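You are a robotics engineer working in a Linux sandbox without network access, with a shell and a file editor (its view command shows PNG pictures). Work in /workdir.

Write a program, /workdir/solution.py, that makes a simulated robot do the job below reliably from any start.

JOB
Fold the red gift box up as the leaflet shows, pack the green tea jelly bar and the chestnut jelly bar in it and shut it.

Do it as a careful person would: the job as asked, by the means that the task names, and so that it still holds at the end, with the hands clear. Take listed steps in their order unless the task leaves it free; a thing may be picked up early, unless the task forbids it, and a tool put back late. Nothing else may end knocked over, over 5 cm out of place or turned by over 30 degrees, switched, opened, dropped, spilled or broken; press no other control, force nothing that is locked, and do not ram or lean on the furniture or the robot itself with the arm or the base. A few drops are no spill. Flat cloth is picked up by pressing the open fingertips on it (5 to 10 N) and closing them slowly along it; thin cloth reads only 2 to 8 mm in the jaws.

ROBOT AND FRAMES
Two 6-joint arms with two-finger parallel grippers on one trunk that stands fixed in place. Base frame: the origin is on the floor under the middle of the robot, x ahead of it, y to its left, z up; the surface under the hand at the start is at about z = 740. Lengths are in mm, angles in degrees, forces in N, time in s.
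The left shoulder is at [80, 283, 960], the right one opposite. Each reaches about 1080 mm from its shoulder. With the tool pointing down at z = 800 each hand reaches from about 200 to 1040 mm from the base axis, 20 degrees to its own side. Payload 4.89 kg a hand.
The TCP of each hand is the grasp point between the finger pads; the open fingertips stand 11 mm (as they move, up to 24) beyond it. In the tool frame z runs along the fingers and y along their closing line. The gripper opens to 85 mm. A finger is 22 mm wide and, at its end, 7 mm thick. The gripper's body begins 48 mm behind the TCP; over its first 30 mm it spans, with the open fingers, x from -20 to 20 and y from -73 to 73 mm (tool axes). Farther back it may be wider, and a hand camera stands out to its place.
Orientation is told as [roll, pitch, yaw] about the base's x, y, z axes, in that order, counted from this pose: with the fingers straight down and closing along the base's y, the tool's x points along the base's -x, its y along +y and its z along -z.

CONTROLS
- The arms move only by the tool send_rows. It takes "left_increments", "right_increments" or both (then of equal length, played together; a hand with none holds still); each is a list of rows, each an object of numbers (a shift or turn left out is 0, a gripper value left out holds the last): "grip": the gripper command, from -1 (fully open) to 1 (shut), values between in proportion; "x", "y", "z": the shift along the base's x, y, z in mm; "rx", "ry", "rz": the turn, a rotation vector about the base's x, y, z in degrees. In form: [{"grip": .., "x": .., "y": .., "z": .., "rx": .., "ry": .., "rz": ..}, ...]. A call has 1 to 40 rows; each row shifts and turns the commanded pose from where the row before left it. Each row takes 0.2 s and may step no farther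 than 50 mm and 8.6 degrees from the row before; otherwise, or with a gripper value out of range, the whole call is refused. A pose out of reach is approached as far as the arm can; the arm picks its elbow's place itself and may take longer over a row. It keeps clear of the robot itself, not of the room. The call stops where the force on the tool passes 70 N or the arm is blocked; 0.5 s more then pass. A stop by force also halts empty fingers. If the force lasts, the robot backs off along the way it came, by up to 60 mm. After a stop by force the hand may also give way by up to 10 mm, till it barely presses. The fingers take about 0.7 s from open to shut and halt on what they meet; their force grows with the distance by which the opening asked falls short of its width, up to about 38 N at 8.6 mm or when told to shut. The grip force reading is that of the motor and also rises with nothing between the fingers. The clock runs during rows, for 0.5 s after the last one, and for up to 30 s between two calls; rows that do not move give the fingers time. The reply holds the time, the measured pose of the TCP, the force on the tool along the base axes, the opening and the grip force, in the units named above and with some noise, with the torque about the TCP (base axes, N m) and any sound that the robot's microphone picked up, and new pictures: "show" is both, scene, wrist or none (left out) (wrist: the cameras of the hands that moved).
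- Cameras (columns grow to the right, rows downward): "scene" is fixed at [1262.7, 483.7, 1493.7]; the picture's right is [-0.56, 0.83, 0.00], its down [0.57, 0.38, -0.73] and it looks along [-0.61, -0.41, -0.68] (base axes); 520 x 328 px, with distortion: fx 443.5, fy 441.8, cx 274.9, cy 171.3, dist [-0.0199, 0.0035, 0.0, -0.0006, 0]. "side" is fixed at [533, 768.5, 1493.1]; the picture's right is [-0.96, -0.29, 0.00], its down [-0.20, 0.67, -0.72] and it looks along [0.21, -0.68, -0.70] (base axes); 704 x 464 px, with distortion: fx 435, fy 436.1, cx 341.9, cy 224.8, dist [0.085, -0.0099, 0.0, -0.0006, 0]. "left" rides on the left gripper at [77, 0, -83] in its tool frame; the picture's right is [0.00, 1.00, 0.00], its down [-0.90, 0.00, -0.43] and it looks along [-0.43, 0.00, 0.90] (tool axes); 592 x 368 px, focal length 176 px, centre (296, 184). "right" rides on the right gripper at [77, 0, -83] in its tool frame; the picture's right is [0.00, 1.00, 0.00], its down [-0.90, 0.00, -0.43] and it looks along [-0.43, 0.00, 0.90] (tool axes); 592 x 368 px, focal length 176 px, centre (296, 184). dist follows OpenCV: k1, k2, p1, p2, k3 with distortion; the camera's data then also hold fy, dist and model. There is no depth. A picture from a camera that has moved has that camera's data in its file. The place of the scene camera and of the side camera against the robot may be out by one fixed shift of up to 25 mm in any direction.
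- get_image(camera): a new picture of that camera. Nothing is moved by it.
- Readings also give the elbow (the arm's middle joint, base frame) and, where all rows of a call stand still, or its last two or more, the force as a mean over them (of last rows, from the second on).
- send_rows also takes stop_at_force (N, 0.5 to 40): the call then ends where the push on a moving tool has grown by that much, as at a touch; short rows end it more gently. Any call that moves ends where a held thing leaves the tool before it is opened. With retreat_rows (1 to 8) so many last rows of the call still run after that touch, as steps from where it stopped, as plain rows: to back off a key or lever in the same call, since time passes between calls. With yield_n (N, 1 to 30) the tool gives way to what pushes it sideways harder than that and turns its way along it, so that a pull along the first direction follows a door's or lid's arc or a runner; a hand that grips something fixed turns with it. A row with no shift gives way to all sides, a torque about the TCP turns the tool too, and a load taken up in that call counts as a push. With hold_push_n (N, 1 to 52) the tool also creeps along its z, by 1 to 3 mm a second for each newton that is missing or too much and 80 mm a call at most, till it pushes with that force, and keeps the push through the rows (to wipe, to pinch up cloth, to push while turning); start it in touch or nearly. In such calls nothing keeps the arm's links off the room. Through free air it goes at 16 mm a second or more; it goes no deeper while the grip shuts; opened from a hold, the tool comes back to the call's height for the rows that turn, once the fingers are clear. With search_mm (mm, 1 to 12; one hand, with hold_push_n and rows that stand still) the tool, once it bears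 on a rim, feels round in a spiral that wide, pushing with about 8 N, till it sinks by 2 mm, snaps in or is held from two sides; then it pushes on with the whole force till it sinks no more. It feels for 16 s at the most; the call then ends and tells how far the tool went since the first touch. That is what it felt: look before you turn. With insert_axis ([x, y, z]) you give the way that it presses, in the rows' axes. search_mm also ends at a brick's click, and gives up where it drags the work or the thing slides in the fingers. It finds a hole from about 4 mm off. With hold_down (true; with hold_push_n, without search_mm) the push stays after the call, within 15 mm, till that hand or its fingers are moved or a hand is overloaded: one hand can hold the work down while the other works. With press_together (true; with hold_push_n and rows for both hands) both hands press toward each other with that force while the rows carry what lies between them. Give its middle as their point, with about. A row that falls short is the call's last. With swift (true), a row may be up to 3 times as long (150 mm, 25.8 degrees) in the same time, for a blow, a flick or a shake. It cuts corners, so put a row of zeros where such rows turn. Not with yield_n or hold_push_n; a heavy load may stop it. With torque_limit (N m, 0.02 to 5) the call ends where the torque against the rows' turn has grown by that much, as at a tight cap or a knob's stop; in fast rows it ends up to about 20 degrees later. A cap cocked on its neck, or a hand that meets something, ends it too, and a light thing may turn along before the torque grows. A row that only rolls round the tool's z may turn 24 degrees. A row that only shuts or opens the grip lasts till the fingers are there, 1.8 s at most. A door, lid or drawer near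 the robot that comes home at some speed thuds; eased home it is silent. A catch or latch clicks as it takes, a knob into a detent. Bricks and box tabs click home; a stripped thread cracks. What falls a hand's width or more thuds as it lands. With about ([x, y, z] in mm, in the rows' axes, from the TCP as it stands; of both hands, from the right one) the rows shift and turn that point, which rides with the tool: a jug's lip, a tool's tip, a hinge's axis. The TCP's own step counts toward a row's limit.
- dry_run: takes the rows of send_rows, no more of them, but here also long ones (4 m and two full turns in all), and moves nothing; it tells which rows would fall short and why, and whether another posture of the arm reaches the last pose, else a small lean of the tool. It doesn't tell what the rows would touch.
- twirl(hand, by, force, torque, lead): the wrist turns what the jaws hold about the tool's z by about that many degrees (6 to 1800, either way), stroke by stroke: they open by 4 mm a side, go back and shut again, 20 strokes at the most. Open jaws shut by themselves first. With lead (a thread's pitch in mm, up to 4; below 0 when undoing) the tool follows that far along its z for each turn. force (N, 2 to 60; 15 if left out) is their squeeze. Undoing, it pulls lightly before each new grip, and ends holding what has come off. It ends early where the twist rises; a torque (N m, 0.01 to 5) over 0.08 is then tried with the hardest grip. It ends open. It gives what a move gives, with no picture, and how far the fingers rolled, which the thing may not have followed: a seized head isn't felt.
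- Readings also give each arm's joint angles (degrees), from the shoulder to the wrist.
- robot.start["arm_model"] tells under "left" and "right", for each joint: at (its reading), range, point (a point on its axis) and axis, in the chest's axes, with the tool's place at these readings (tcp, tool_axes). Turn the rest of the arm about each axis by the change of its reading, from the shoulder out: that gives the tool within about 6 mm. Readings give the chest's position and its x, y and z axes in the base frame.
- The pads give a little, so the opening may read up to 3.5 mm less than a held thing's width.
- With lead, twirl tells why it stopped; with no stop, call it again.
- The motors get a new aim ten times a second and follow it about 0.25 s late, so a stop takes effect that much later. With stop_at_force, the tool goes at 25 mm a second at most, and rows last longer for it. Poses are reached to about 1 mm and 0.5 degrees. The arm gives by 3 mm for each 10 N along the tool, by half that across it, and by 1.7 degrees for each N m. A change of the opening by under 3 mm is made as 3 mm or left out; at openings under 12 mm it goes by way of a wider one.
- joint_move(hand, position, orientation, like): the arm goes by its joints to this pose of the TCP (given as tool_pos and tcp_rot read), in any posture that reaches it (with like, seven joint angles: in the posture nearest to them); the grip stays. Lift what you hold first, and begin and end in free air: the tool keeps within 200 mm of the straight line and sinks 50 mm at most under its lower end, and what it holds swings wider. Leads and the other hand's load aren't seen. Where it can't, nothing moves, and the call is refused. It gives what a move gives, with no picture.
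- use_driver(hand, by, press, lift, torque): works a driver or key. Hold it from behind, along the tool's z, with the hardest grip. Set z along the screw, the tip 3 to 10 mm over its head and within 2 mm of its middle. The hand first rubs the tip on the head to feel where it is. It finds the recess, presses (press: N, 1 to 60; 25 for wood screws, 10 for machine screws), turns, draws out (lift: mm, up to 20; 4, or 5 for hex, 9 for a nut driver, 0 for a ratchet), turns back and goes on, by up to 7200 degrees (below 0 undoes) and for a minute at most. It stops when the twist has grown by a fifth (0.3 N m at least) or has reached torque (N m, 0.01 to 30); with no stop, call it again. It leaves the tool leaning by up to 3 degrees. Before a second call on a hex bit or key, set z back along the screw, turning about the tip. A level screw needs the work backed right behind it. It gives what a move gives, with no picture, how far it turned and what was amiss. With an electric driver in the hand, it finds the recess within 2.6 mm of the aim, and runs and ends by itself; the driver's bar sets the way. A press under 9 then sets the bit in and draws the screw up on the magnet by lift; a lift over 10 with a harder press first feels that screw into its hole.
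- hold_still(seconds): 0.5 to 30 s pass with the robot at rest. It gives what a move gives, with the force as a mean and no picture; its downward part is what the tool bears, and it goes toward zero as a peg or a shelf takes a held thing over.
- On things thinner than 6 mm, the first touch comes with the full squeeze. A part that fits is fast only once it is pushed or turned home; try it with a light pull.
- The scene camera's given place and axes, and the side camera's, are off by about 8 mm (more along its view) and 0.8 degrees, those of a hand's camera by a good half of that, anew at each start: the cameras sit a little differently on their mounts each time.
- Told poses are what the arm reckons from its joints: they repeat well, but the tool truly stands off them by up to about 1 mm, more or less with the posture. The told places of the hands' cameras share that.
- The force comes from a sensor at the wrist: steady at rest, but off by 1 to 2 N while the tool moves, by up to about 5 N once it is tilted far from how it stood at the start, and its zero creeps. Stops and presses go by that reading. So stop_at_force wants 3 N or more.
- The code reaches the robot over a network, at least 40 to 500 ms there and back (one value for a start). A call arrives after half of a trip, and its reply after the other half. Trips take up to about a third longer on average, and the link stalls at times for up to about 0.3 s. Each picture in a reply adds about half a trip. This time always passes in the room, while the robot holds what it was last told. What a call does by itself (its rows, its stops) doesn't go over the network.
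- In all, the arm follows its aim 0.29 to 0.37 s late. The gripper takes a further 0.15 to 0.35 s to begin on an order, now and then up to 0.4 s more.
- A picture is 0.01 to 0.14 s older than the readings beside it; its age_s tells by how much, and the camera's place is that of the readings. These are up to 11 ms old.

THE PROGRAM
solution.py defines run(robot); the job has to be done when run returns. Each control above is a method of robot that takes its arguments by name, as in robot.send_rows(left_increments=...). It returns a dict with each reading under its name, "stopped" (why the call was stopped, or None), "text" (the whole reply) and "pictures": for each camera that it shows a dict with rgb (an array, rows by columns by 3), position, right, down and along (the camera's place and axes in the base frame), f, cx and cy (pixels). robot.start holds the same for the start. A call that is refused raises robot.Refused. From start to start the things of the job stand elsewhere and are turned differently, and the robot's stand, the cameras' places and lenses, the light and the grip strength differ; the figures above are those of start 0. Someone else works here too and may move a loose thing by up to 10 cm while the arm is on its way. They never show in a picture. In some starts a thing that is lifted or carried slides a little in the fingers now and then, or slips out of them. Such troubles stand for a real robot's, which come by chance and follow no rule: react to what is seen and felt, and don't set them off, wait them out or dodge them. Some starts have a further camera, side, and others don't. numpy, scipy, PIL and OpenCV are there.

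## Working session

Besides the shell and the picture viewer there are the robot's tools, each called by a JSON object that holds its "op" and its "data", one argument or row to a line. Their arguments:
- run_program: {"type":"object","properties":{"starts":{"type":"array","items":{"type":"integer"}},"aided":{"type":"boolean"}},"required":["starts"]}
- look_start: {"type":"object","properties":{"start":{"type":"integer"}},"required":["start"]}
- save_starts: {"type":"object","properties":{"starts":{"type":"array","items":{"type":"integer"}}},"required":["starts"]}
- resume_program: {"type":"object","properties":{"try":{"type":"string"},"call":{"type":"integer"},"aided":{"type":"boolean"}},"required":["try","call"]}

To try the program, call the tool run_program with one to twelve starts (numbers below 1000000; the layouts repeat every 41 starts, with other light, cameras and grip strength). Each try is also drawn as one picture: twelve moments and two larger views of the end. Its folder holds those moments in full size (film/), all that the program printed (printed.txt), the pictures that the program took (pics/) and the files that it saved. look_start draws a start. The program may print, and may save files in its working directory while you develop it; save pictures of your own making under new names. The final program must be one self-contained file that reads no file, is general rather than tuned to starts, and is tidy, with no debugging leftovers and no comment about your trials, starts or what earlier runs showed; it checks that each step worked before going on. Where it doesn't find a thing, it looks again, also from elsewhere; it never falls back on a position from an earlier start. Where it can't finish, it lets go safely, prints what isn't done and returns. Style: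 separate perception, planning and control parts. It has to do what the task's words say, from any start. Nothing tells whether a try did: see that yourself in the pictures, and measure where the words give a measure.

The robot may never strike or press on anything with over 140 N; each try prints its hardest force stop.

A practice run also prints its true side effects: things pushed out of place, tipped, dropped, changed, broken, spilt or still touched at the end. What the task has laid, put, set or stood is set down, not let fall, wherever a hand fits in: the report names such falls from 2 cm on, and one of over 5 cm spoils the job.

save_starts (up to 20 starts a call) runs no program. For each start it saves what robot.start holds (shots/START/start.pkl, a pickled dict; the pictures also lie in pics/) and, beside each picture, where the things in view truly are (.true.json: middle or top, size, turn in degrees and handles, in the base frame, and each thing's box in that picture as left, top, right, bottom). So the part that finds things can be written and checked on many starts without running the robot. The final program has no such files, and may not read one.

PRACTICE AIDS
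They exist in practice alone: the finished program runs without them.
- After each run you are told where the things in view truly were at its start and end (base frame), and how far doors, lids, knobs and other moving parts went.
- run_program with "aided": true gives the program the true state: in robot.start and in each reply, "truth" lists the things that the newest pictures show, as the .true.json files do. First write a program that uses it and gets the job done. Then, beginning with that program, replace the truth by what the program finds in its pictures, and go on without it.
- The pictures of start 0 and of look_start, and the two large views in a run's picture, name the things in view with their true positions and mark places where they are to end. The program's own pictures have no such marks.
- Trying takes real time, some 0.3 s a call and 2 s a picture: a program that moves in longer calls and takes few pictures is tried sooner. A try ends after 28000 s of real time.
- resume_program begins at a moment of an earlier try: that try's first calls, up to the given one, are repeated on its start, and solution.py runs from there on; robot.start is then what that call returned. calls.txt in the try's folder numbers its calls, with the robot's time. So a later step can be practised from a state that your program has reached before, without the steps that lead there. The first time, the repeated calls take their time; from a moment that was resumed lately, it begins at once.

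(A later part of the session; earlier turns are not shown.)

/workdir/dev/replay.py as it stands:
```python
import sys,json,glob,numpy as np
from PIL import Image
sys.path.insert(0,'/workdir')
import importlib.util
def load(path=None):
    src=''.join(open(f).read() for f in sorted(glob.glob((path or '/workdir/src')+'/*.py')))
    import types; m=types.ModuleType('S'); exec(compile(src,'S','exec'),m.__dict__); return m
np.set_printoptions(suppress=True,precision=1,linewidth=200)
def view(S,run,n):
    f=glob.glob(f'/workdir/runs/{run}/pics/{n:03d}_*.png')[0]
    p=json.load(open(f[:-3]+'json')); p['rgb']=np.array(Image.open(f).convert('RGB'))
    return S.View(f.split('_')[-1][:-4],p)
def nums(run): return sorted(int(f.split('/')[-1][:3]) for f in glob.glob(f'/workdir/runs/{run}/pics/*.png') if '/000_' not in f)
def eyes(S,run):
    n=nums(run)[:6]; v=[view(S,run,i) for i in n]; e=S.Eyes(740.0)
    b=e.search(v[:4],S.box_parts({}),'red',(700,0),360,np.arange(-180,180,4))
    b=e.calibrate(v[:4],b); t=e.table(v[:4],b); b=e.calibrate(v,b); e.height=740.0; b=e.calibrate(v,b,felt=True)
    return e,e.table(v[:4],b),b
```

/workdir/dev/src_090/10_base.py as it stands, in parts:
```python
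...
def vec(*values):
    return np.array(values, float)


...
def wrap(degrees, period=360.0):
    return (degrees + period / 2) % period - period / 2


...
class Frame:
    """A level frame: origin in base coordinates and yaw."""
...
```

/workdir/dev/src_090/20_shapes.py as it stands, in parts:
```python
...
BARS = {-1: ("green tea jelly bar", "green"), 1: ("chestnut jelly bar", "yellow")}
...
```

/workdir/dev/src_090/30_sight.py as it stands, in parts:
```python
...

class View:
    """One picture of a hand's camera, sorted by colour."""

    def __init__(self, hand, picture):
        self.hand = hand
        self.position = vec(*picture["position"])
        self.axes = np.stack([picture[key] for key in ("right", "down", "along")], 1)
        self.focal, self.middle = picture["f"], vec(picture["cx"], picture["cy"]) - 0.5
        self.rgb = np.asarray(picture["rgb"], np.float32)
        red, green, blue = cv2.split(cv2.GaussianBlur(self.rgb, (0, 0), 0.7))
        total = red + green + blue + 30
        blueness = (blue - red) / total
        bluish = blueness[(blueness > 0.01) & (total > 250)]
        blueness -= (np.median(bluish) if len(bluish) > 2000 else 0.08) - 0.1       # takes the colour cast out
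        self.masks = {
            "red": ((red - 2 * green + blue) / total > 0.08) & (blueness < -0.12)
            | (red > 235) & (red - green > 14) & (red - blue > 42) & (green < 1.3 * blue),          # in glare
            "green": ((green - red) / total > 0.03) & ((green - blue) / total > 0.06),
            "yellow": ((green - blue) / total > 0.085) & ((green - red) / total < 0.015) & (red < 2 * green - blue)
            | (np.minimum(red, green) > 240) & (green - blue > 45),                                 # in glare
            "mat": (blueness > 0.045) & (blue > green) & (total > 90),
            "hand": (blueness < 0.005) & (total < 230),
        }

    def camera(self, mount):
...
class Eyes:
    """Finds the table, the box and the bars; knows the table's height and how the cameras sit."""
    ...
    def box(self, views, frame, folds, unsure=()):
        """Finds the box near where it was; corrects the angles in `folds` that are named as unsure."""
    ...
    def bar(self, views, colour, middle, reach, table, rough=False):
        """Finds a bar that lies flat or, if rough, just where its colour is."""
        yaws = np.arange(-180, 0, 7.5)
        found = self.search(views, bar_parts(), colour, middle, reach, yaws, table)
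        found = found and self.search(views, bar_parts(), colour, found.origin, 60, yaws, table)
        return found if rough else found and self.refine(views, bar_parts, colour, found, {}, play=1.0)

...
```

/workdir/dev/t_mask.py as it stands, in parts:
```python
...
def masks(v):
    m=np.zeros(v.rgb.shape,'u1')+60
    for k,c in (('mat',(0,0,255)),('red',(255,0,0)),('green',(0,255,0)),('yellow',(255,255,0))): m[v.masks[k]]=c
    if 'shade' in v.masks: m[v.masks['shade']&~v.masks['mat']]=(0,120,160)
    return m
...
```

View /tmp/a.png

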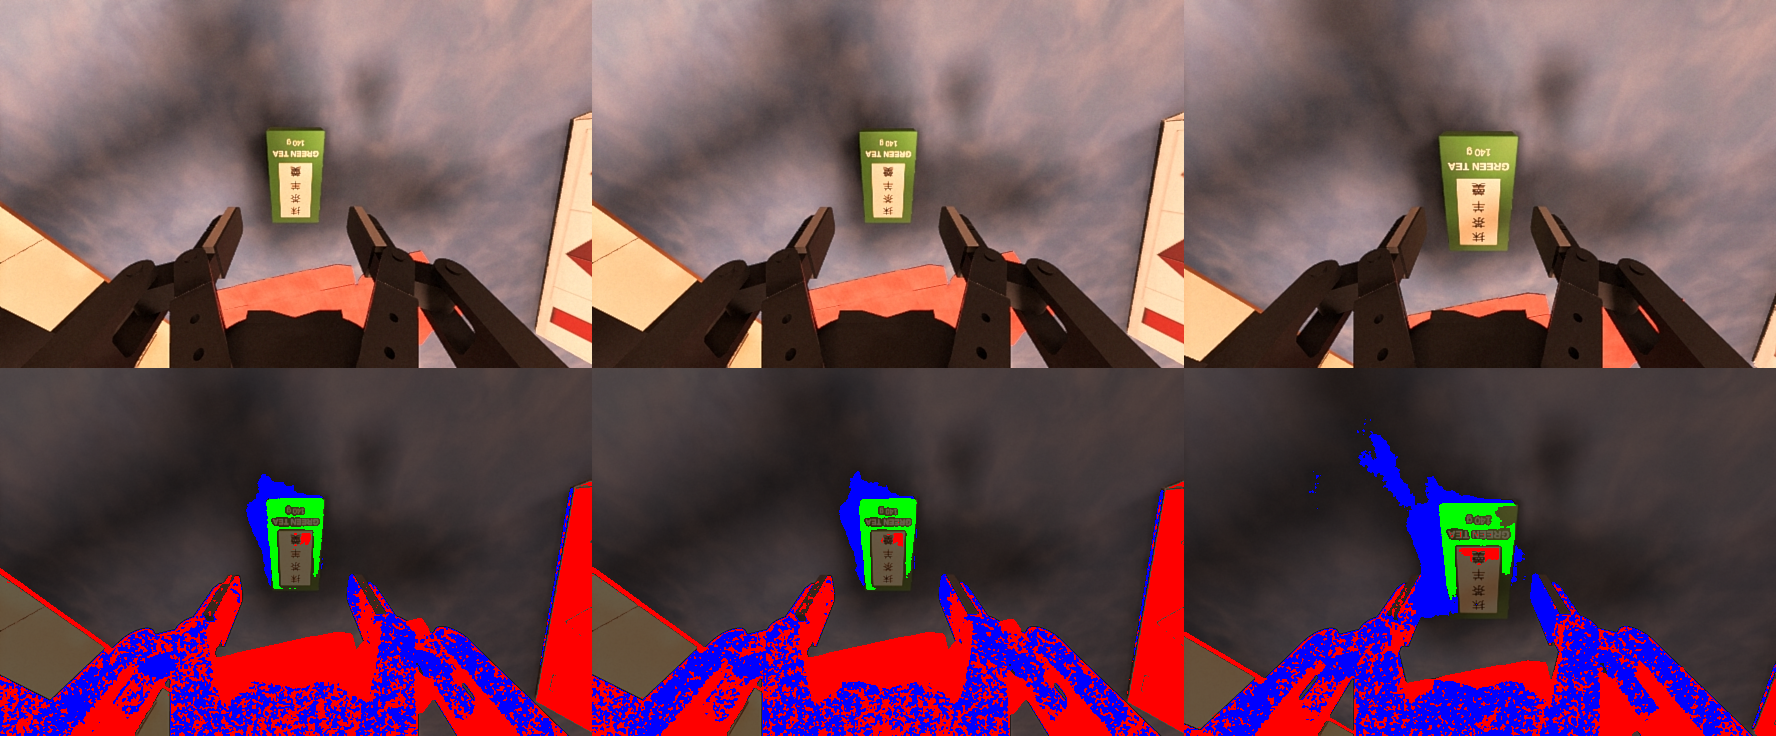

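```bash
cd /workdir; cat > /tmp/t.py <<'EOF'
import glob,json,numpy as np,cv2,pickle
from PIL import Image
rows=[]
for run in sorted(glob.glob('runs/0[5-9][0-9]_*')):
    if run[5:8] not in ('055','060','071','089','090'): continue
    for f in sorted(glob.glob(run+'/pics/*_[lr]*t.png'))[2::2]:
        im=np.asarray(Image.open(f).convert('RGB'),np.float32); p=json.load(open(f[:-3]+'json'))
        g=im[330:366,250:342].reshape(-1,3).mean(0)
        # mat: pixels that look at the table top within a safe region, not saturated in colour
        R=np.stack([p[k] for k in('right','down','along')],1); X,Y=np.meshgrid(np.arange(520,880,6.),np.arange(-450,450,6.))
        P=(np.stack([X,Y,np.full_like(X,740)],-1).reshape(-1,3)-p['position'])@R
        uv=(P[:,:2]/P[:,2:]*p['f']+(p['cx'],p['cy'])); ok=(P[:,2]>10)&(uv[:,0]>0)&(uv[:,0]<591)&(uv[:,1]>0)&(uv[:,1]<190)
        c=im[uv[ok,1].astype(int),uv[ok,0].astype(int)]; s=c.sum(1)+1
        c=c[(s>250)&(c.max(1)<245)&((c[:,2]-c[:,0])/s>-0.09)&(np.abs(c[:,0]+c[:,2]-2*c[:,1])/s<0.08)]
        if len(c)<200: continue
        m=np.median(c,0); rows.append((run[5:],f.split('/')[-1],g,m,im.reshape(-1,3).mean(0)))
pickle.dump(rows,open('/tmp/rows.pkl','wb'))
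G=np.array([r[2] for r in rows]); M=np.array([r[3] for r in rows]); A=np.array([r[4] for r in rows])
def ch(c): return np.stack([np.log(c[:,2]/c[:,0]),np.log(c[:,1]/np.sqrt(c[:,0]*c[:,2]))],1)
g,m,a=ch(G),ch(M),ch(A); np.set_printoptions(precision=3,suppress=True)
print(len(rows)); print('grip level',np.percentile(G.mean(1),[0,1,10,50,90,99,100]))
for n,x in (('grip',g),('mat',m),('all',a),('mat-grip',m-g)): print(n,'\n',np.percentile(x,[0,1,10,50,90,99,100],axis=0).T, x.std(0))
for k in (0,1): c=np.polyfit(g[:,k],m[:,k],1); print(c,np.corrcoef(g[:,k],m[:,k])[0,1],(m[:,k]-np.polyval(c,g[:,k])).std())
img=np.full((500,1000,3),255,np.uint8)
for k in (0,1):
  for r,x,y in zip(rows,g[:,k],m[:,k]): cv2.circle(img,(int(500*k+300+x*350*(1+2*k)),int(350-y*450*(1+2*k))),1,(255,0,0) if '3022' in r[0] else (0,0,0),-1)
Image.fromarray(img).save('/tmp/a.png')
EOF
python3 /tmp/t.py
```

```text
2022
grip level [  8.516  10.351  13.555  20.046  33.658  95.174 162.031]
grip 
 [[-1.1   -0.925 -0.529 -0.356 -0.169  0.088  0.22 ]
 [-0.369 -0.188 -0.138 -0.059  0.006  0.037  0.083]] [0.16  0.056]
mat 
 [[-0.191 -0.142  0.15   0.226  0.329  0.413  0.463]
 [-0.103 -0.09  -0.071 -0.046 -0.022  0.     0.008]] [0.078 0.019]
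all 
 [[-0.731 -0.38  -0.304 -0.222 -0.096  0.12   0.279]
 [-0.154 -0.119 -0.089 -0.06  -0.03   0.003  0.038]] [0.098 0.024]
mat-grip 
 [[ 0.097  0.285  0.452  0.582  0.719  0.932  1.346]
 [-0.107 -0.074 -0.047  0.011  0.089  0.153  0.335]] [0.122 0.054]
[0.329 0.346] 0.6718121395271398 0.058138811701161426
[ 0.096 -0.041] 0.28231513095459687 0.018223339923036673
```

View /tmp/a.png

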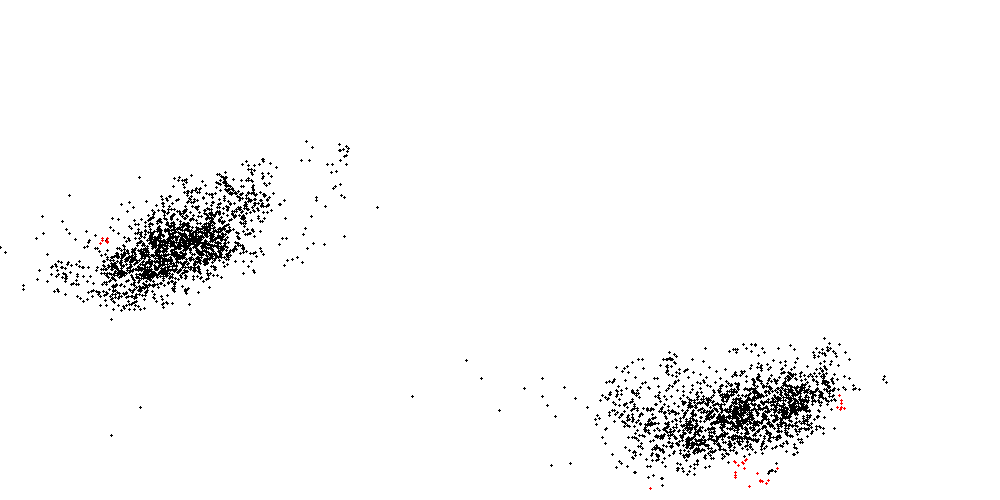

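```bash
cd /workdir; cat > /tmp/t.py <<'EOF'
import pickle,numpy as np,collections
rows=pickle.load(open('/tmp/rows.pkl','rb')); D=collections.defaultdict(list)
for r in rows: c=r[3]; D[r[0],r[1][4]].append((np.log(c[2]/c[0]),np.log(c[1]/np.sqrt(c[0]*c[2])),c.mean()))
L=sorted(D.items(),key=lambda kv:np.median(kv[1],0)[0])
for k,v in L[:8]+L[-4:]: v=np.array(v); print(k,len(v),np.round(np.percentile(v[:,0],[0,50,100]),2),np.round(np.percentile(v[:,1],[0,50,100]),3),np.round(np.percentile(v[:,2],[0,50,100])))
print([(r[1][:5],round(float(np.log(r[3][2]/r[3][0])),2)) for r in rows if '3022' in r[0]])
from PIL import Image
o=Image.new('RGB',(3*592,2*368))
for i,n in enumerate(['000_left','003_left','007_left','011_left','004_right','012_right']): o.paste(Image.open(f'runs/090_start3022/pics/{n}.png'),(i%3*592,i//3*368))
o.resize((1332,552)).save('/tmp/a.png')
EOF
python3 /tmp/t.py
```

```text
('090_start3022', 'l') 20 [-0.18 -0.16 -0.15] [-0.103 -0.091 -0.081] [116. 126. 161.]
('060_start1001', 'l') 31 [0.09 0.12 0.2 ] [-0.077 -0.05  -0.036] [127. 159. 188.]
('089_start3018', 'l') 41 [0.09 0.13 0.2 ] [-0.05  -0.037 -0.024] [148. 190. 216.]
('090_start3024', 'r') 10 [0.1  0.13 0.14] [-0.054 -0.049 -0.044] [161. 166. 176.]
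('071_start3000', 'l') 28 [0.11 0.13 0.18] [-0.075 -0.058 -0.041] [ 99. 146. 165.]
('090_start3026', 'r') 10 [0.12 0.13 0.16] [-0.069 -0.065 -0.059] [156. 168. 186.]
('089_start3014', 'r') 25 [0.11 0.14 0.16] [-0.062 -0.036 -0.026] [109. 129. 138.]
('090_start3024', 'l') 33 [0.1  0.16 0.19] [-0.059 -0.039 -0.02 ] [128. 146. 172.]
('055_start40', 'l') 24 [0.34 0.37 0.41] [-0.086 -0.057 -0.046] [157. 174. 192.]
('089_start3011', 'l') 30 [0.33 0.38 0.42] [-0.041 -0.023  0.005] [124. 160. 184.]
('089_start3012', 'r') 10 [0.39 0.43 0.46] [-0.055 -0.044 -0.026] [163. 173. 189.]
('055_start51', 'r') 9 [0.41 0.43 0.45] [-0.08  -0.069 -0.049] [146. 161. 180.]
[('003_l', -0.16), ('007_l', -0.15), ('011_l', -0.15), ('020_l', -0.15), ('025_l', -0.16), ('030_r', 0.25), ('036_l', -0.18), ('041_r', 0.24), ('047_l', -0.18), ('052_r', 0.25), ('058_l', -0.18), ('063_r', 0.24), ('069_l', -0.17), ('074_r', 0.24), ('080_l', -0.18), ('085_r', 0.24), ('093_l', -0.15), ('097_l', -0.17), ('104_l', -0.15), ('108_l', -0.16), ('114_l', -0.15), ('119_l', -0.17), ('125_l', -0.15), ('129_l', -0.16), ('135_l', -0.16), ('140_l', -0.17), ('144_r', 0.24)]
```

View /tmp/a.png

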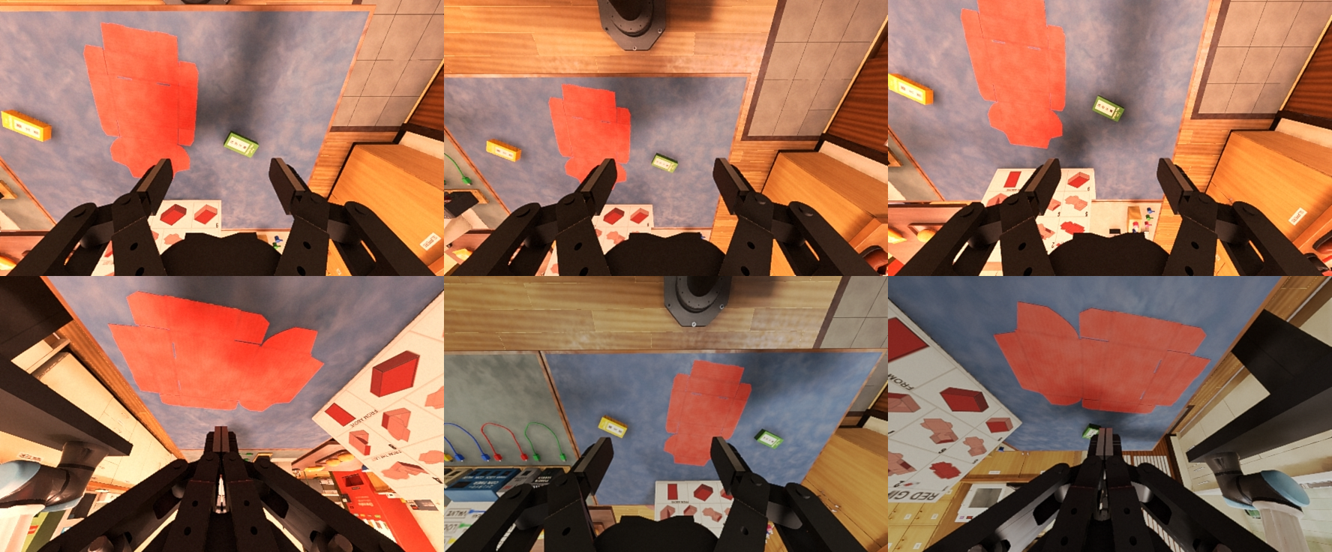

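{"op": "save_starts", "data": {
  "starts": [5000,5001,5002,5003,5004,5005,5006,5007,5008,5009,5010,5011,5012,5013,5014,5015,5016,5017,5018,5019]
}}

```text
shots/5000: start.pkl, pics/000_scene.true.json, pics/000_right.true.json, pics/000_left.true.json, pics/000_side.true.json
shots/5001: start.pkl, pics/000_scene.true.json, pics/000_right.true.json, pics/000_left.true.json, pics/000_side.true.json
shots/5002: start.pkl, pics/000_scene.true.json, pics/000_right.true.json, pics/000_left.true.json, pics/000_side.true.json
shots/5003: start.pkl, pics/000_scene.true.json, pics/000_right.true.json, pics/000_left.true.json, pics/000_side.true.json
shots/5004: start.pkl, pics/000_scene.true.json, pics/000_right.true.json, pics/000_left.true.json, pics/000_side.true.json
shots/5005: start.pkl, pics/000_scene.true.json, pics/000_right.true.json, pics/000_left.true.json, pics/000_side.true.json
shots/5006: start.pkl, pics/000_scene.true.json, pics/000_right.true.json, pics/000_left.true.json, pics/000_side.true.json
shots/5007: start.pkl, pics/000_scene.true.json, pics/000_right.true.json, pics/000_left.true.json, pics/000_side.true.json
shots/5008: start.pkl, pics/000_scene.true.json, pics/000_right.true.json, pics/000_left.true.json, pics/000_side.true.json
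shots/5009: start.pkl, pics/000_scene.true.json, pics/000_right.true.json, pics/000_left.true.json, pics/000_side.true.json
shots/5010: start.pkl, pics/000_scene.true.json, pics/000_right.true.json, pics/000_left.true.json, pics/000_side.true.json
shots/5011: start.pkl, pics/000_scene.true.json, pics/000_right.true.json, pics/000_left.true.json, pics/000_side.true.json
shots/5012: start.pkl, pics/000_scene.true.json, pics/000_right.true.json, pics/000_left.true.json, pics/000_side.true.json
shots/5013: start.pkl, pics/000_scene.true.json, pics/000_right.true.json, pics/000_left.true.json, pics/000_side.true.json
shots/5014: start.pkl, pics/000_scene.true.json, pics/000_right.true.json, pics/000_left.true.json, pics/000_side.true.json
shots/5015: start.pkl, pics/000_scene.true.json, pics/000_right.true.json, pics/000_left.true.json, pics/000_side.true.json
shots/5016: start.pkl, pics/000_scene.true.json, pics/000_right.true.json, pics/000_left.true.json, pics/000_side.true.json
shots/5017: start.pkl, pics/000_scene.true.json, pics/000_right.true.json, pics/000_left.true.json, pics/000_side.true.json
shots/5018: start.pkl, pics/000_scene.true.json, pics/000_right.true.json, pics/000_left.true.json, pics/000_side.true.json
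shots/5019: start.pkl, pics/000_scene.true.json, pics/000_right.true.json, pics/000_left.true.json, pics/000_side.true.json
```

```bash
cd /workdir; ls shots | tr '\n' ' '; cat dev/t_looks.py; ls runs/*/look*.pkl | wc -l; grep -n "View(" src/*.py
```

```text
0 1 10 1004 11 12 13 14 15 16 17 18 19 2 20 2000 2001 2002 2003 2004 2005 2006 2007 2008 2009 2010 2011 2012 2013 2014 2015 2016 2017 2018 2019 2020 2021 2022 2023 2024 2025 2026 2027 2028 2029 2030 2031 2032 2033 2034 2035 2036 2037 2038 2039 2040 2041 2042 2043 2044 2045 2046 2047 2048 2049 2050 2051 2052 2053 2054 2055 2056 2057 2058 21 22 23 24 25 26 27 28 29 3 30 31 32 33 34 35 36 37 38 39 4 5 5000 5001 5002 5003 5004 5005 5006 5007 5008 5009 5010 5011 5012 5013 5014 5015 5016 5017 5018 5019 6 7 8 9 import sys,pickle,glob,time
SRC=sys.argv[1]
exec(''.join(open(f'/workdir/{SRC}/{n}').read() for n in ('10_base.py','20_shapes.py','30_sight.py')))
np.set_printoptions(suppress=True,precision=1,linewidth=200)
SH={'left front ear':'LF','right front ear':'RF','left back ear':'LB','right back ear':'RB','left side':'LS','right side':'RS','front wall':'FW','wall top':'WT','inner wall':'IW','back wall':'BW','lid':'LID','flap':'FL','left wing':'LW','right wing':'RW'}
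def draw(eyes,v,parts,frame,colour='red',k=2):
    im=cv2.resize(v.rgb.astype('u1'),None,fx=k,fy=k,interpolation=cv2.INTER_CUBIC)
    o=eyes._outlines(v,parts,frame)
    for q in o: cv2.polylines(im,[cv2.convexHull(np.round(((q+.5)*k-.5)*16).astype('i4'))],True,(255,255,255),1,cv2.LINE_AA,4)
    for p in outline_marks(v,o,colour,3)[3]: cv2.circle(im,tuple(np.round((p+.5)*k-.5).astype(int).tolist()),1,(0,255,0),-1)
    return im
for f in sys.argv[2:]:
    d=pickle.load(open(f,'rb')); e=Eyes(d['height']); e.mounts=d['mounts']; V=[View(k,p) for k,p in d['pics'].items()]
    folds=dict(d['folds']); T=d['truth']; t=time.time()
    r=e.box(V,Frame(*d['frame']),folds,d['unsure']); b=T.get('red gift box')
    print(f.split('runs/')[1][:-4],len(V),'none %.2f'%e.agreement if r is None else f"a={e.agreement:.2f} err{r.origin[:2]-b['centre'][:2]} {wrap(r.yaw-b['yaw']):.1f}",' '.join(f"{SH[k]}={folds.get(k,0):.0f}"+(f"/{T[k]['now']:.0f}" if k in T else '') for k in d['unsure']),'%.1fs'%(time.time()-t))
    if len(sys.argv)==3 and r: cv2.imwrite('/workdir/dev/m1.png',np.vstack([draw(e,v,box_parts(folds),r,k=3)[100:750,300:1476] for v in V])[...,::-1])
2808
src/50_hands.py:132:        return [View(hand, self.robot.get_image(camera=hand)["pictures"][hand]) for hand in hands]
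```

```bash
cd /workdir; cat > dev/cams.py <<'EOF'
import glob,json,numpy as np,cv2,sys
from PIL import Image
F={}
for f in glob.glob('shots/*/pics/000_[lr]*t.png')+glob.glob('runs/0[5-9]*/pics/000_[lr]*t.png'):
    s=f.split('/')[1].split('start')[-1]; h=f[-9:-4].strip('_')
    if f.startswith('runs') and (f[5:8] not in ('055','060','071','089','090','091','092','093') ): continue
    F[int(s),h]=f
rows=[]
for k,f in F.items():
    im=np.asarray(Image.open(f).convert('RGB'),np.float32); c=cv2.blur(im,(3,3))[::3,::3].reshape(-1,3)
    c=c[(c.sum(1)>150)&(c.max(1)<250)]+5; w=np.log(c[:,2]/c[:,0]); top=w>np.percentile(w,75); m=np.median(c[top],0)
    g=im.mean(2); noise=np.median(np.abs(g-cv2.medianBlur(g,3))[:150])
    lap=np.abs(g-cv2.GaussianBlur(g,(0,0),1.2)); lap2=np.abs(g-cv2.GaussianBlur(g,(0,0),4))
    rows.append((k,f,np.log(m[2]/m[0]),np.log(m[1]/np.sqrt(m[0]*m[2])),m.mean(),noise,np.percentile(lap,99)/np.percentile(lap2,99),(im.max(2)>252).mean()))
A=np.array([r[2:] for r in rows]); np.set_printoptions(precision=3,suppress=True); print(len(rows))
pick=[]
for j,n in enumerate('blue green level noise sharp clipped'.split()):
    o=np.argsort(A[:,j]); print(n,np.percentile(A[:,j],[5,50,95]),'low',[(rows[i][0][0],rows[i][0][1][0],round(float(A[i,j]),3)) for i in o[:5]],'high',[(rows[i][0][0],rows[i][0][1][0],round(float(A[i,j]),3)) for i in o[::-1][:5]])
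    pick+=[o[0],o[-1]]
out=Image.new('RGB',(4*400,3*249))
from PIL import ImageDraw
for i,p in enumerate(pick):
    im=Image.open(rows[p][1]).convert('RGB').resize((400,249)); ImageDraw.Draw(im).text((3,3),str(rows[p][0]),fill=(0,255,0)); out.paste(im,(i%4*400,i//4*249))
out.save('/tmp/a.png')
EOF
python3 dev/cams.py
```

```text
338
blue [0.148 0.251 0.38 ] low [(3022, 'l', -0.129), (25, 'l', -0.054), (3000, 'r', 0.007), (2021, 'l', 0.037), (2000, 'l', 0.103)] high [(51, 'r', 0.472), (2053, 'r', 0.456), (3012, 'r', 0.451), (2037, 'r', 0.431), (29, 'r', 0.423)]
green [-0.07  -0.042 -0.013] low [(24, 'l', -0.093), (2015, 'l', -0.086), (2009, 'r', -0.085), (2028, 'r', -0.084), (1006, 'l', -0.083)] high [(3011, 'l', 0.002), (3029, 'l', 0.002), (39, 'l', 0.0), (3023, 'r', -0.001), (11, 'l', -0.001)]
level [132.328 155.852 183.709] low [(5013, 'r', 116.963), (3, 'r', 121.148), (2021, 'l', 124.481), (3022, 'r', 124.815), (2026, 'r', 126.889)] high [(2000, 'l', 214.185), (3014, 'l', 213.852), (2019, 'l', 201.593), (1004, 'l', 201.056), (3000, 'r', 198.926)]
noise [0.333 0.667 1.   ] low [(5009, 'l', 0.0), (11, 'r', 0.0), (3017, 'l', 0.333), (3, 'l', 0.333), (5, 'l', 0.333)] high [(1009, 'l', 1.333), (2031, 'l', 1.0), (8, 'r', 1.0), (5015, 'l', 1.0), (2010, 'r', 1.0)]
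sharp [0.355 0.51  0.693] low [(2005, 'l', 0.312), (5009, 'l', 0.312), (7, 'l', 0.316), (2045, 'r', 0.323), (3006, 'r', 0.324)] high [(5016, 'l', 0.736), (29, 'l', 0.717), (2036, 'r', 0.716), (47, 'l', 0.712), (1006, 'r', 0.705)]
clipped [0.    0.007 0.17 ] low [(2006, 'r', 0.0), (2005, 'r', 0.0), (2005, 'l', 0.0), (3007, 'r', 0.0), (5012, 'l', 0.0)] high [(3000, 'r', 0.605), (3014, 'l', 0.433), (1004, 'l', 0.355), (5003, 'l', 0.35), (3018, 'l', 0.263)]
```

View /tmp/a.png

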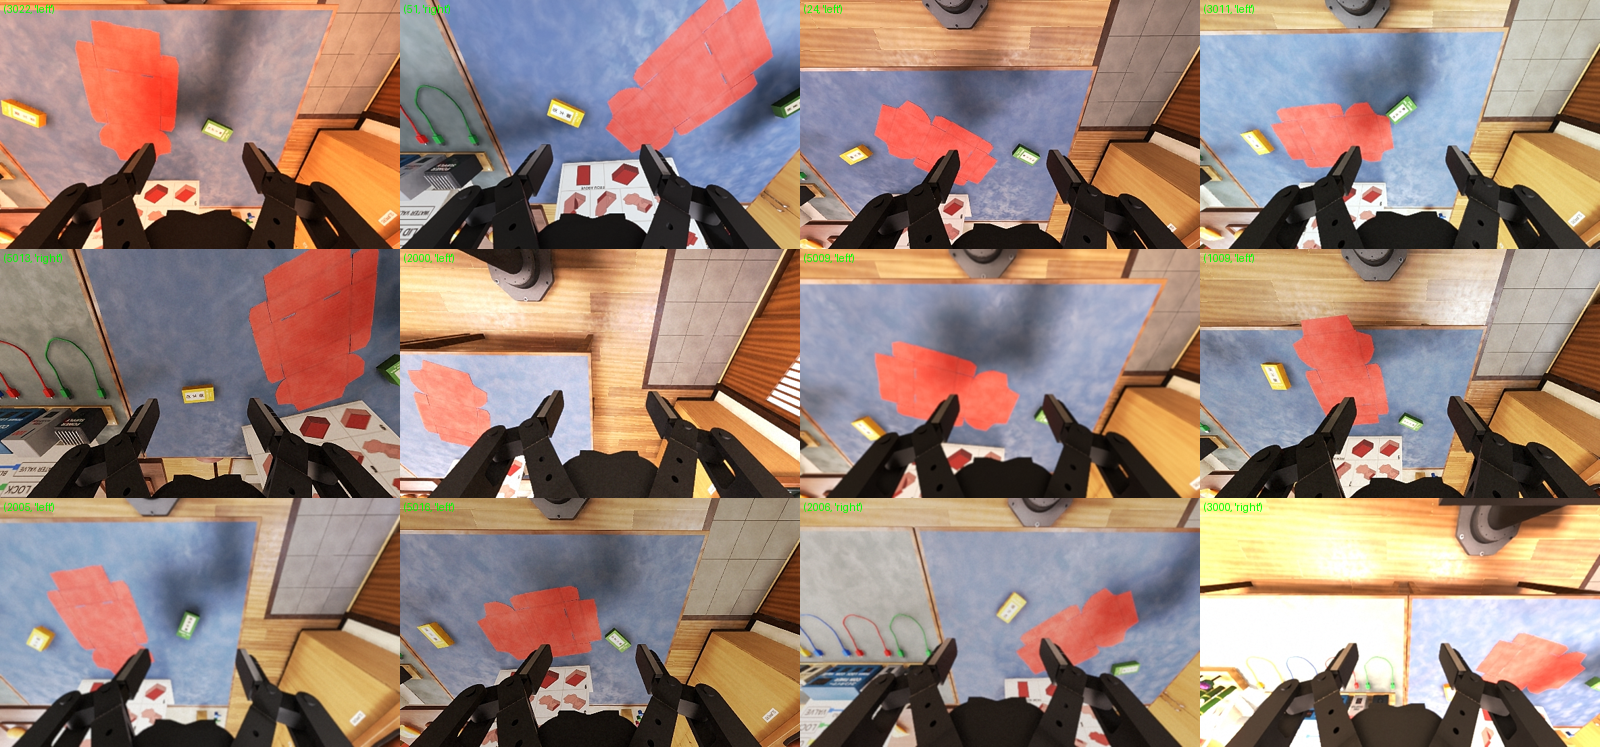

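```bash
cd /workdir; cat > /tmp/t.py <<'EOF'
import glob,numpy as np,cv2,collections
from PIL import Image
def est(rgb,q):
    c=cv2.resize(rgb,None,fx=0.25,fy=0.25,interpolation=cv2.INTER_AREA).reshape(-1,3)
    c=np.log(c[c.sum(1)>150]+1); w=c[:,2]-c[:,0]; m=c[w>=np.percentile(w,q)]
    return np.median(m[:,2]-m[:,0]),np.median(m[:,1]-(m[:,0]+m[:,2])/2)
D=collections.defaultdict(list)
for run in sorted(glob.glob('runs/0[5-9][0-9]_*')):
    if run[5:8] not in ('055','060','071','089','090'): continue
    for f in sorted(glob.glob(run+'/pics/*_[lr]*t.png'))[2::3]:
        im=np.asarray(Image.open(f).convert('RGB'),np.float32)
        D[run[9:],f[-9:-4]].append([*est(im,85),*est(im,75)])
np.set_printoptions(precision=3,suppress=True)
dev=np.concatenate([np.array(v)-np.median(v,0) for v in D.values()]); med=np.array([np.median(v,0) for v in D.values()])
print('within',np.percentile(dev,[0,1,10,90,99,100],axis=0).T); print('between',np.percentile(med,[0,2,10,50,90,100],axis=0).T)
for k,v in D.items():
    v=np.array(v)
    if np.ptp(v[:,0])>0.17 or v[:,0].min()<0.15: print(k,np.percentile(v[:,0],[0,50,100]))
EOF
python3 /tmp/t.py
```

```text
within [[-0.097 -0.055 -0.015  0.015  0.048  0.083]
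 [-0.012 -0.008 -0.004  0.006  0.02   0.033]
 [-0.121 -0.055 -0.015  0.017  0.055  0.088]
 [-0.02  -0.01  -0.004  0.005  0.021  0.03 ]]
between [[-0.143  0.141  0.19   0.262  0.361  0.474]
 [-0.088 -0.083 -0.068 -0.048 -0.025 -0.015]
 [-0.157  0.121  0.167  0.238  0.337  0.442]
 [-0.089 -0.079 -0.066 -0.045 -0.026 -0.009]]
('start1001', '_left') [0.13  0.164 0.215]
('start1002', '_left') [0.14  0.237 0.248]
('start3000', '_left') [0.133 0.178 0.193]
('start3014', '_left') [0.129 0.225 0.26 ]
('start3014', 'right') [0.145 0.19  0.209]
('start3018', '_left') [0.08  0.139 0.185]
('start3022', '_left') [-0.157 -0.143 -0.106]
('start3024', '_left') [0.143 0.158 0.2  ]
('start3024', 'right') [0.135 0.141 0.151]
```

```bash
cd /workdir; python3 - <<'EOF'
def sub(f,a,b):
    s=open(f).read(); assert s.count(a)==1,(f,a,s.count(a)); open(f,'w').write(s.replace(a,b))
f='src/30_sight.py'
sub(f,'''class View:
''','''MAT_TINT = vec(-0.114, -0.032, 0.146)   # the logarithms of the mat's red, green and blue, less their mean


def colour_gains(rgb):
    """The gains that take a picture's colour cast out, going by the mat: the bluest large thing in view."""
    colours = cv2.resize(rgb, None, fx=0.25, fy=0.25, interpolation=cv2.INTER_AREA).reshape(-1, 3)
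    tints = np.log(colours[colours.sum(1) >= min(150, colours.sum(1).mean())] + 1)
    tints -= tints.mean(1, keepdims=True)
    blueness = tints[:, 2] - tints[:, 0]
    return np.exp(MAT_TINT - np.median(tints[blueness >= np.percentile(blueness, 85)], 0)).astype(np.float32)


class View:
''')
sub(f,'''        red, green, blue = cv2.split(cv2.GaussianBlur(self.rgb, (0, 0), 0.7))
        total = red + green + blue + 30
        blueness = (blue - red) / total
        bluish = blueness[(blueness > 0.01) & (total > 250)]
        blueness -= (np.median(bluish) if len(bluish) > 2000 else 0.08) - 0.1       # takes the colour cast out
        self.masks = {
            "red": ((red - 2 * green + blue) / total > 0.08) & (blueness < -0.12)
            | (red > 235) & (red - green > 14) & (red - blue > 42) & (green < 1.3 * blue),          # in glare
            "green": ((green - red) / total > 0.03) & ((green - blue) / total > 0.06),
            "yellow": ((green - blue) / total > 0.085) & ((green - red) / total < 0.015) & (red < 2 * green - blue)
            | (np.minimum(red, green) > 240) & (green - blue > 45),                                 # in glare
            "mat": (blueness > 0.045) & (blue > green) & (total > 90),
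            "hand": (blueness < 0.005) & (total < 230),
        }
''','''        smooth = cv2.GaussianBlur(self.rgb, (0, 0), 0.7)
        red, green, blue = cv2.split(smooth * colour_gains(self.rgb))
        total = red + green + blue + 30
        blueness = (blue - red) / total
        self.masks = {
            "red": ((red - 2 * green + blue) / total > 0.08) & (blueness < -0.148),
            "green": ((green - red) / total > 0.03) & ((green - blue) / total > 0.06),
            "yellow": ((green - blue) / total > 0.085) & ((green - red) / total < 0.015) & (red < 2 * green - blue),
            "mat": (blueness > 0.017) & (blue > green) & (total > 90),
            "hand": (blueness < -0.023) & (total < 230),
        }
        red, green, blue = cv2.split(smooth)    # in glare, the strongest colours are cut off
        self.masks["red"] |= (red > 235) & (red - green > 14) & (red - blue > 42) & (green < 1.3 * blue)
        self.masks["yellow"] |= (np.minimum(red, green) > 240) & (green - blue > 45)
''')
EOF
cat > /tmp/t.py <<'EOF'
import sys; sys.path.insert(0,'/workdir/dev')
from replay import *
import cv2
S=load(); out=[]
for f in sorted(glob.glob('runs/089*/pics/*_[lr]*t.png'))[::9]:
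    rgb=np.asarray(Image.open(f).convert('RGB'),np.float32); sm=cv2.GaussianBlur(rgb,(0,0),.7)*S.colour_gains(rgb)
    r,g,b=cv2.split(sm); t=r+g+b+30; bl=(b-r)/t; out.append(np.median(bl[(bl>0.01)&(t>250)]))
np.set_printoptions(precision=3); print(np.percentile(out,[0,10,50,90,100]))
EOF
python3 /tmp/t.py; ls runs/*/look*.pkl | cut -d/ -f2 | cut -c1-3 | uniq -c | tr '\n' ' '
```

```text
[0.033 0.058 0.067 0.072 0.076]
     16 038      42 039       2 040       2 041      15 044      31 045      73 046     222 047     242 048      12 049     409 050     339 051       1 052       1 053       6 054     383 056       1 057       5 058     401 059     167 064     398 070      21 072       4 085       4 087      11 088 
```

```bash
cd /workdir; sed -i 's/(blueness < -0.148)/(blueness < -0.15)/; s/(blueness > 0.017)/(blueness > 0.012)/; s/(blueness < -0.023)/(blueness < -0.028)/' src/30_sight.py; cat > dev/bench.py <<'EOF'
import sys; sys.path.insert(0,'/workdir/dev')
from replay import *
import cv2,pickle; cv2.setNumThreads(1)
src,cast,step=sys.argv[1],float(sys.argv[2]),int(sys.argv[3]); S=load(src)
g=np.exp([-cast/2,0,cast/2])
files=[f for f in sorted(glob.glob('runs/*/look*.pkl')) if f[5:8] in ('050','051','056','059','064','070')][::step]
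res={}
for f in files:
    d=pickle.load(open(f,'rb')); b=d['truth'].get('red gift box')
    if not b: continue
    e=S.Eyes(d['height']); e.mounts=d['mounts']
    V=[S.View(k,{**p,'rgb':np.clip(p['rgb']*g,0,255)}) for k,p in d['pics'].items()]; folds=dict(d['folds'])
    r=e.box(V,S.Frame(*d['frame']),folds,d['unsure'])
    res[f]=None if r is None else (e.agreement,np.linalg.norm(r.origin[:2]-b['centre'][:2]),abs(S.wrap(r.yaw-b['yaw'])),max([abs(folds[k]-d['truth'][k]['now']) for k in d['unsure'] if k in d['truth']]+[0]))
pickle.dump(res,open(f'/tmp/bench_{src.split("/")[-1]}_{cast}.pkl','wb'))
A=np.array([v for v in res.values() if v]); np.set_printoptions(precision=2)
print(src,cast,len(res),'none',sum(v is None for v in res.values()),'agree',np.percentile(A[:,0],[5,25,50]),'err',np.percentile(A[:,1],[50,90,99]),'yaw',np.percentile(A[:,2],[50,90,99]),'fold',np.percentile(A[:,3],[75,90]))
EOF
time (python3 dev/bench.py /workdir/dev/src_090 0 7 & python3 dev/bench.py /workdir/src 0 7; wait)
```

```text
/workdir/dev/src_090 0.0 300 none 6 agree [0.85 0.95 0.98] err [0.83 1.49 2.07] yaw [0.26 0.52 0.84] fold [0.   7.59]
/workdir/src 0.0 300 none 5 agree [0.85 0.95 0.98] err [0.82 1.51 2.25] yaw [0.26 0.52 0.83] fold [0.   7.19]
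real	1m4.423s
user	2m3.143s
sys	0m2.574s
```

```bash
cd /workdir; for c in -0.4 0.4; do python3 dev/bench.py /workdir/dev/src_090 $c 9 & python3 dev/bench.py /workdir/src $c 9; wait; done; python3 dev/bench.py /workdir/dev/src_090 0 2 & python3 dev/bench.py /workdir/src 0 2; wait; python3 - <<'EOF'
import pickle,numpy as np
a=pickle.load(open('/tmp/bench_src_090_0.0.pkl','rb')); b=pickle.load(open('/tmp/bench_src_0.0.pkl','rb'))
for k in a:
    x,y=a[k],b[k]
    if (x is None)!=(y is None) or x and (abs(x[0]-y[0])>0.1 or abs(x[1]-y[1])>1 or abs(x[3]-y[3])>12): print(k[5:],x and np.round(x,2),y and np.round(y,2))
EOF
```

```text
/workdir/src -0.4 233 none 4 agree [0.79 0.91 0.94] err [0.88 1.58 2.32] yaw [0.26 0.56 0.74] fold [0.   3.78]
/workdir/dev/src_090 -0.4 233 none 6 agree [0.7  0.82 0.89] err [0.92 1.7  2.42] yaw [0.28 0.57 0.75] fold [ 0.   57.16]
/workdir/src 0.4 233 none 3 agree [0.85 0.96 0.98] err [0.86 1.54 2.01] yaw [0.24 0.56 0.77] fold [0. 4.]
/workdir/dev/src_090 0.4 233 none 7 agree [0.69 0.9  0.96] err [0.85 1.53 2.01] yaw [0.25 0.56 0.78] fold [0.   3.83]
/workdir/dev/src_090 0.0 1049 none 27 agree [0.86 0.95 0.98] err [0.83 1.49 2.11] yaw [0.26 0.55 0.79] fold [0.   5.12]
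/workdir/src 0.0 1049 none 27 agree [0.86 0.95 0.98] err [0.83 1.5  2.11] yaw [0.26 0.55 0.79] fold [0.   4.69]
050_start12/look105.pkl [ 0.84  0.86  0.38 20.66] [0.99 0.88 0.37 1.34]
070_start1016/look077.pkl [ 0.84  0.32  0.25 22.67] [0.96 0.3  0.22 6.27]
```

```bash
cd /workdir; cat > dev/bench2.py <<'EOF'
import sys; sys.path.insert(0,'/workdir/dev')
import replay; from replay import *
import cv2,pickle; cv2.setNumThreads(1)
src,cast=sys.argv[1],float(sys.argv[2]); S=load(src); g=np.exp([-cast/2,0,cast/2])
def view(S,run,n):
    f=glob.glob(f'/workdir/runs/{run}/pics/{n:03d}_*.png')[0]
    p=json.load(open(f[:-3]+'json')); p['rgb']=np.clip(np.array(Image.open(f).convert('RGB'))*g,0,255)
    return S.View(f.split('_')[-1][:-4],p)
replay.view=view
res={}
for run in sorted(glob.glob('runs/0[5-9][0-9]_*')):
    run=run[5:]
    if run[:3] not in ('055','060','071','089','090'): continue
    try: e,t,b=eyes(S,run)
    except Exception as x: res[run,'calib']=None; continue
    res[run,'calib']=(t.near,float((t.clearance>0).sum())/100,0,1); N=nums(run)
    V=[view(S,run,n) for n in N[6:8]]
    for side in (-1,1):
        a=e.bar(V,S.BARS[side][1],(t.near+320,-side*200),400,t); res[run,'over',side]=a and (*a.origin[:2],a.yaw,e.agreement)
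    for n in N[8:]:
        if n-1 in N or n+1 in N: continue
        p=json.load(open(glob.glob(f'runs/{run}/pics/{n:03d}_*.json')[0]))
        if abs(p['along'][2]+0.903)>0.01 or 1000<p['position'][2]: continue
        v=view(S,run,n); m=v.position+77*np.array([*v.axes[:2,2],0])/0.43; inside=v.position[2]>960
        for side in ((-1,) if v.hand=='left' else (-1,1) if inside else (1,)):
            mine=(side==-1)==(v.hand=='left'); q=m if mine else m-side*70*v.axes[:,0]*np.sign(v.axes[1,0])
            a=e.bar([v],S.BARS[side][1],q,60 if inside else 130,t); res[run,n,side]=a and (*a.origin[:2],a.yaw,e.agreement)
pickle.dump(res,open(f'/tmp/b2_{src.split("/")[-1]}_{cast}.pkl','wb'))
A=np.array([v[3] for k,v in res.items() if v and k[1]!='calib']); np.set_printoptions(precision=2)
print(src,cast,len(res),'none',sum(v is None for v in res.values()),'agree',np.percentile(A,[1,5,25,50]))
EOF
cat > dev/cmp2.py <<'EOF'
import pickle,numpy as np,sys
np.set_printoptions(suppress=True)
a=pickle.load(open(sys.argv[1],'rb')); b=pickle.load(open(sys.argv[2],'rb'))
for k in a:
    x,y=a[k],b.get(k)
    if '3022' in k[0] and isinstance(k[1],int) and k[1]>40 and y: continue
    if (x is None)!=(y is None) or x and (np.hypot(x[0]-y[0],x[1]-y[1])>(25 if k[1]=='calib' else 2) or y[3]<0.68): print(k,x and np.round(x,2),y and np.round(y,2))
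EOF
time (python3 dev/bench2.py /workdir/dev/src_090 0 & python3 dev/bench2.py /workdir/src 0; wait); python3 dev/cmp2.py /tmp/b2_src_090_0.0.pkl /tmp/b2_src_0.0.pkl
```

```text
/workdir/dev/src_090 0.0 670 none 29 agree [0.61 0.79 0.85 1.  ]
/workdir/src 0.0 670 none 17 agree [0.76 0.8  0.86 1.  ]
('055_start51', 292, 1) [ 732.57 -302.67  -25.67    1.  ] [ 733.52 -300.68  -25.62    0.82]
('060_start1000', 'calib') [304.   485.33   0.     1.  ] [304.   582.17   0.     1.  ]
('060_start1001', 'calib') [304.   484.04   0.     1.  ] [304.  559.4   0.    1. ]
('060_start1004', 'calib') [452.   489.66   0.     1.  ] [452.   565.19   0.     1.  ]
('060_start1005', 'calib') [456.   479.74   0.     1.  ] [456.   508.13   0.     1.  ]
('060_start1009', 44, 1) [ 665.57 -279.3   -93.25    0.78] [ 662.1  -279.1   -93.27    1.  ]
('071_start3000', 'calib') [404.   492.66   0.     1.  ] [404.   583.24   0.     1.  ]
('071_start3002', 309, -1) [ 872.18  487.28 -129.54    0.78] [ 869.84  489.22 -129.53    0.8 ]
('089_start3014', 'calib') [452.   494.77   0.     1.  ] [448.   612.74   0.     1.  ]
('089_start3014', 'over', 1) [ 648.97 -286.86   -5.9     0.64] [ 648.97 -286.86   -5.93    0.64]
('089_start3015', 'calib') [352.   474.08   0.     1.  ] [352.   522.43   0.     1.  ]
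('089_start3018', 'calib') [504.   469.08   0.     1.  ] [504.   566.65   0.     1.  ]
('090_start3022', 25, -1) None [732.54 215.88 -26.01   0.84]
('090_start3022', 36, -1) None [733.01 217.15 -26.07   1.  ]
real	1m32.148s
user	2m58.727s
sys	0m2.554s
```

```bash
cd /workdir; cat > /tmp/t.py <<'EOF'
import sys; sys.path.insert(0,'/workdir/dev')
from replay import *
import cv2
S=load(); O=load('/workdir/dev/src_090')
runs=['060_start1000','060_start1001','071_start3000','089_start3014','089_start3018']
o=Image.new('RGB',(5*320,4*200))
for i,run in enumerate(runs):
    for j,M in enumerate((O,S)):
        e,t,b=eyes(M,run); o.paste(Image.fromarray(((t.clearance>0)*255).astype('u1')[60:260,20:340]),(i*320,j*200))
    best=None
    for n in nums(run)[:4]:
        v=view(S,run,n); w=view(O,run,n); d=(v.masks['mat']&~w.masks['mat']).sum()
        if best is None or d>best[0]: best=d,v,w
    _,v,w=best; im=v.rgb.astype('u1'); m=im//3; m[v.masks['mat']]=(255,0,0); m[v.masks['mat']&w.masks['mat']]=(0,0,255); m[~v.masks['mat']&w.masks['mat']]=(0,255,0)
    o.paste(Image.fromarray(im).resize((320,200)),(i*320,400)); o.paste(Image.fromarray(m).resize((320,200)),(i*320,600)); print(run,S.colour_gains(v.rgb).tolist())
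o.save('/tmp/a.png')
EOF
python3 /tmp/t.py
```

```text
060_start1000 [0.9698165059089661, 1.0023736953735352, 1.0303521156311035]
060_start1001 [0.9405785202980042, 0.9999755024909973, 1.0622715950012207]
071_start3000 [0.9645888209342957, 1.004775047302246, 1.034315824508667]
089_start3014 [0.9515883922576904, 0.9696338176727295, 1.0845779180526733]
089_start3018 [0.91888028383255, 0.9891672730445862, 1.0997999906539917]
```

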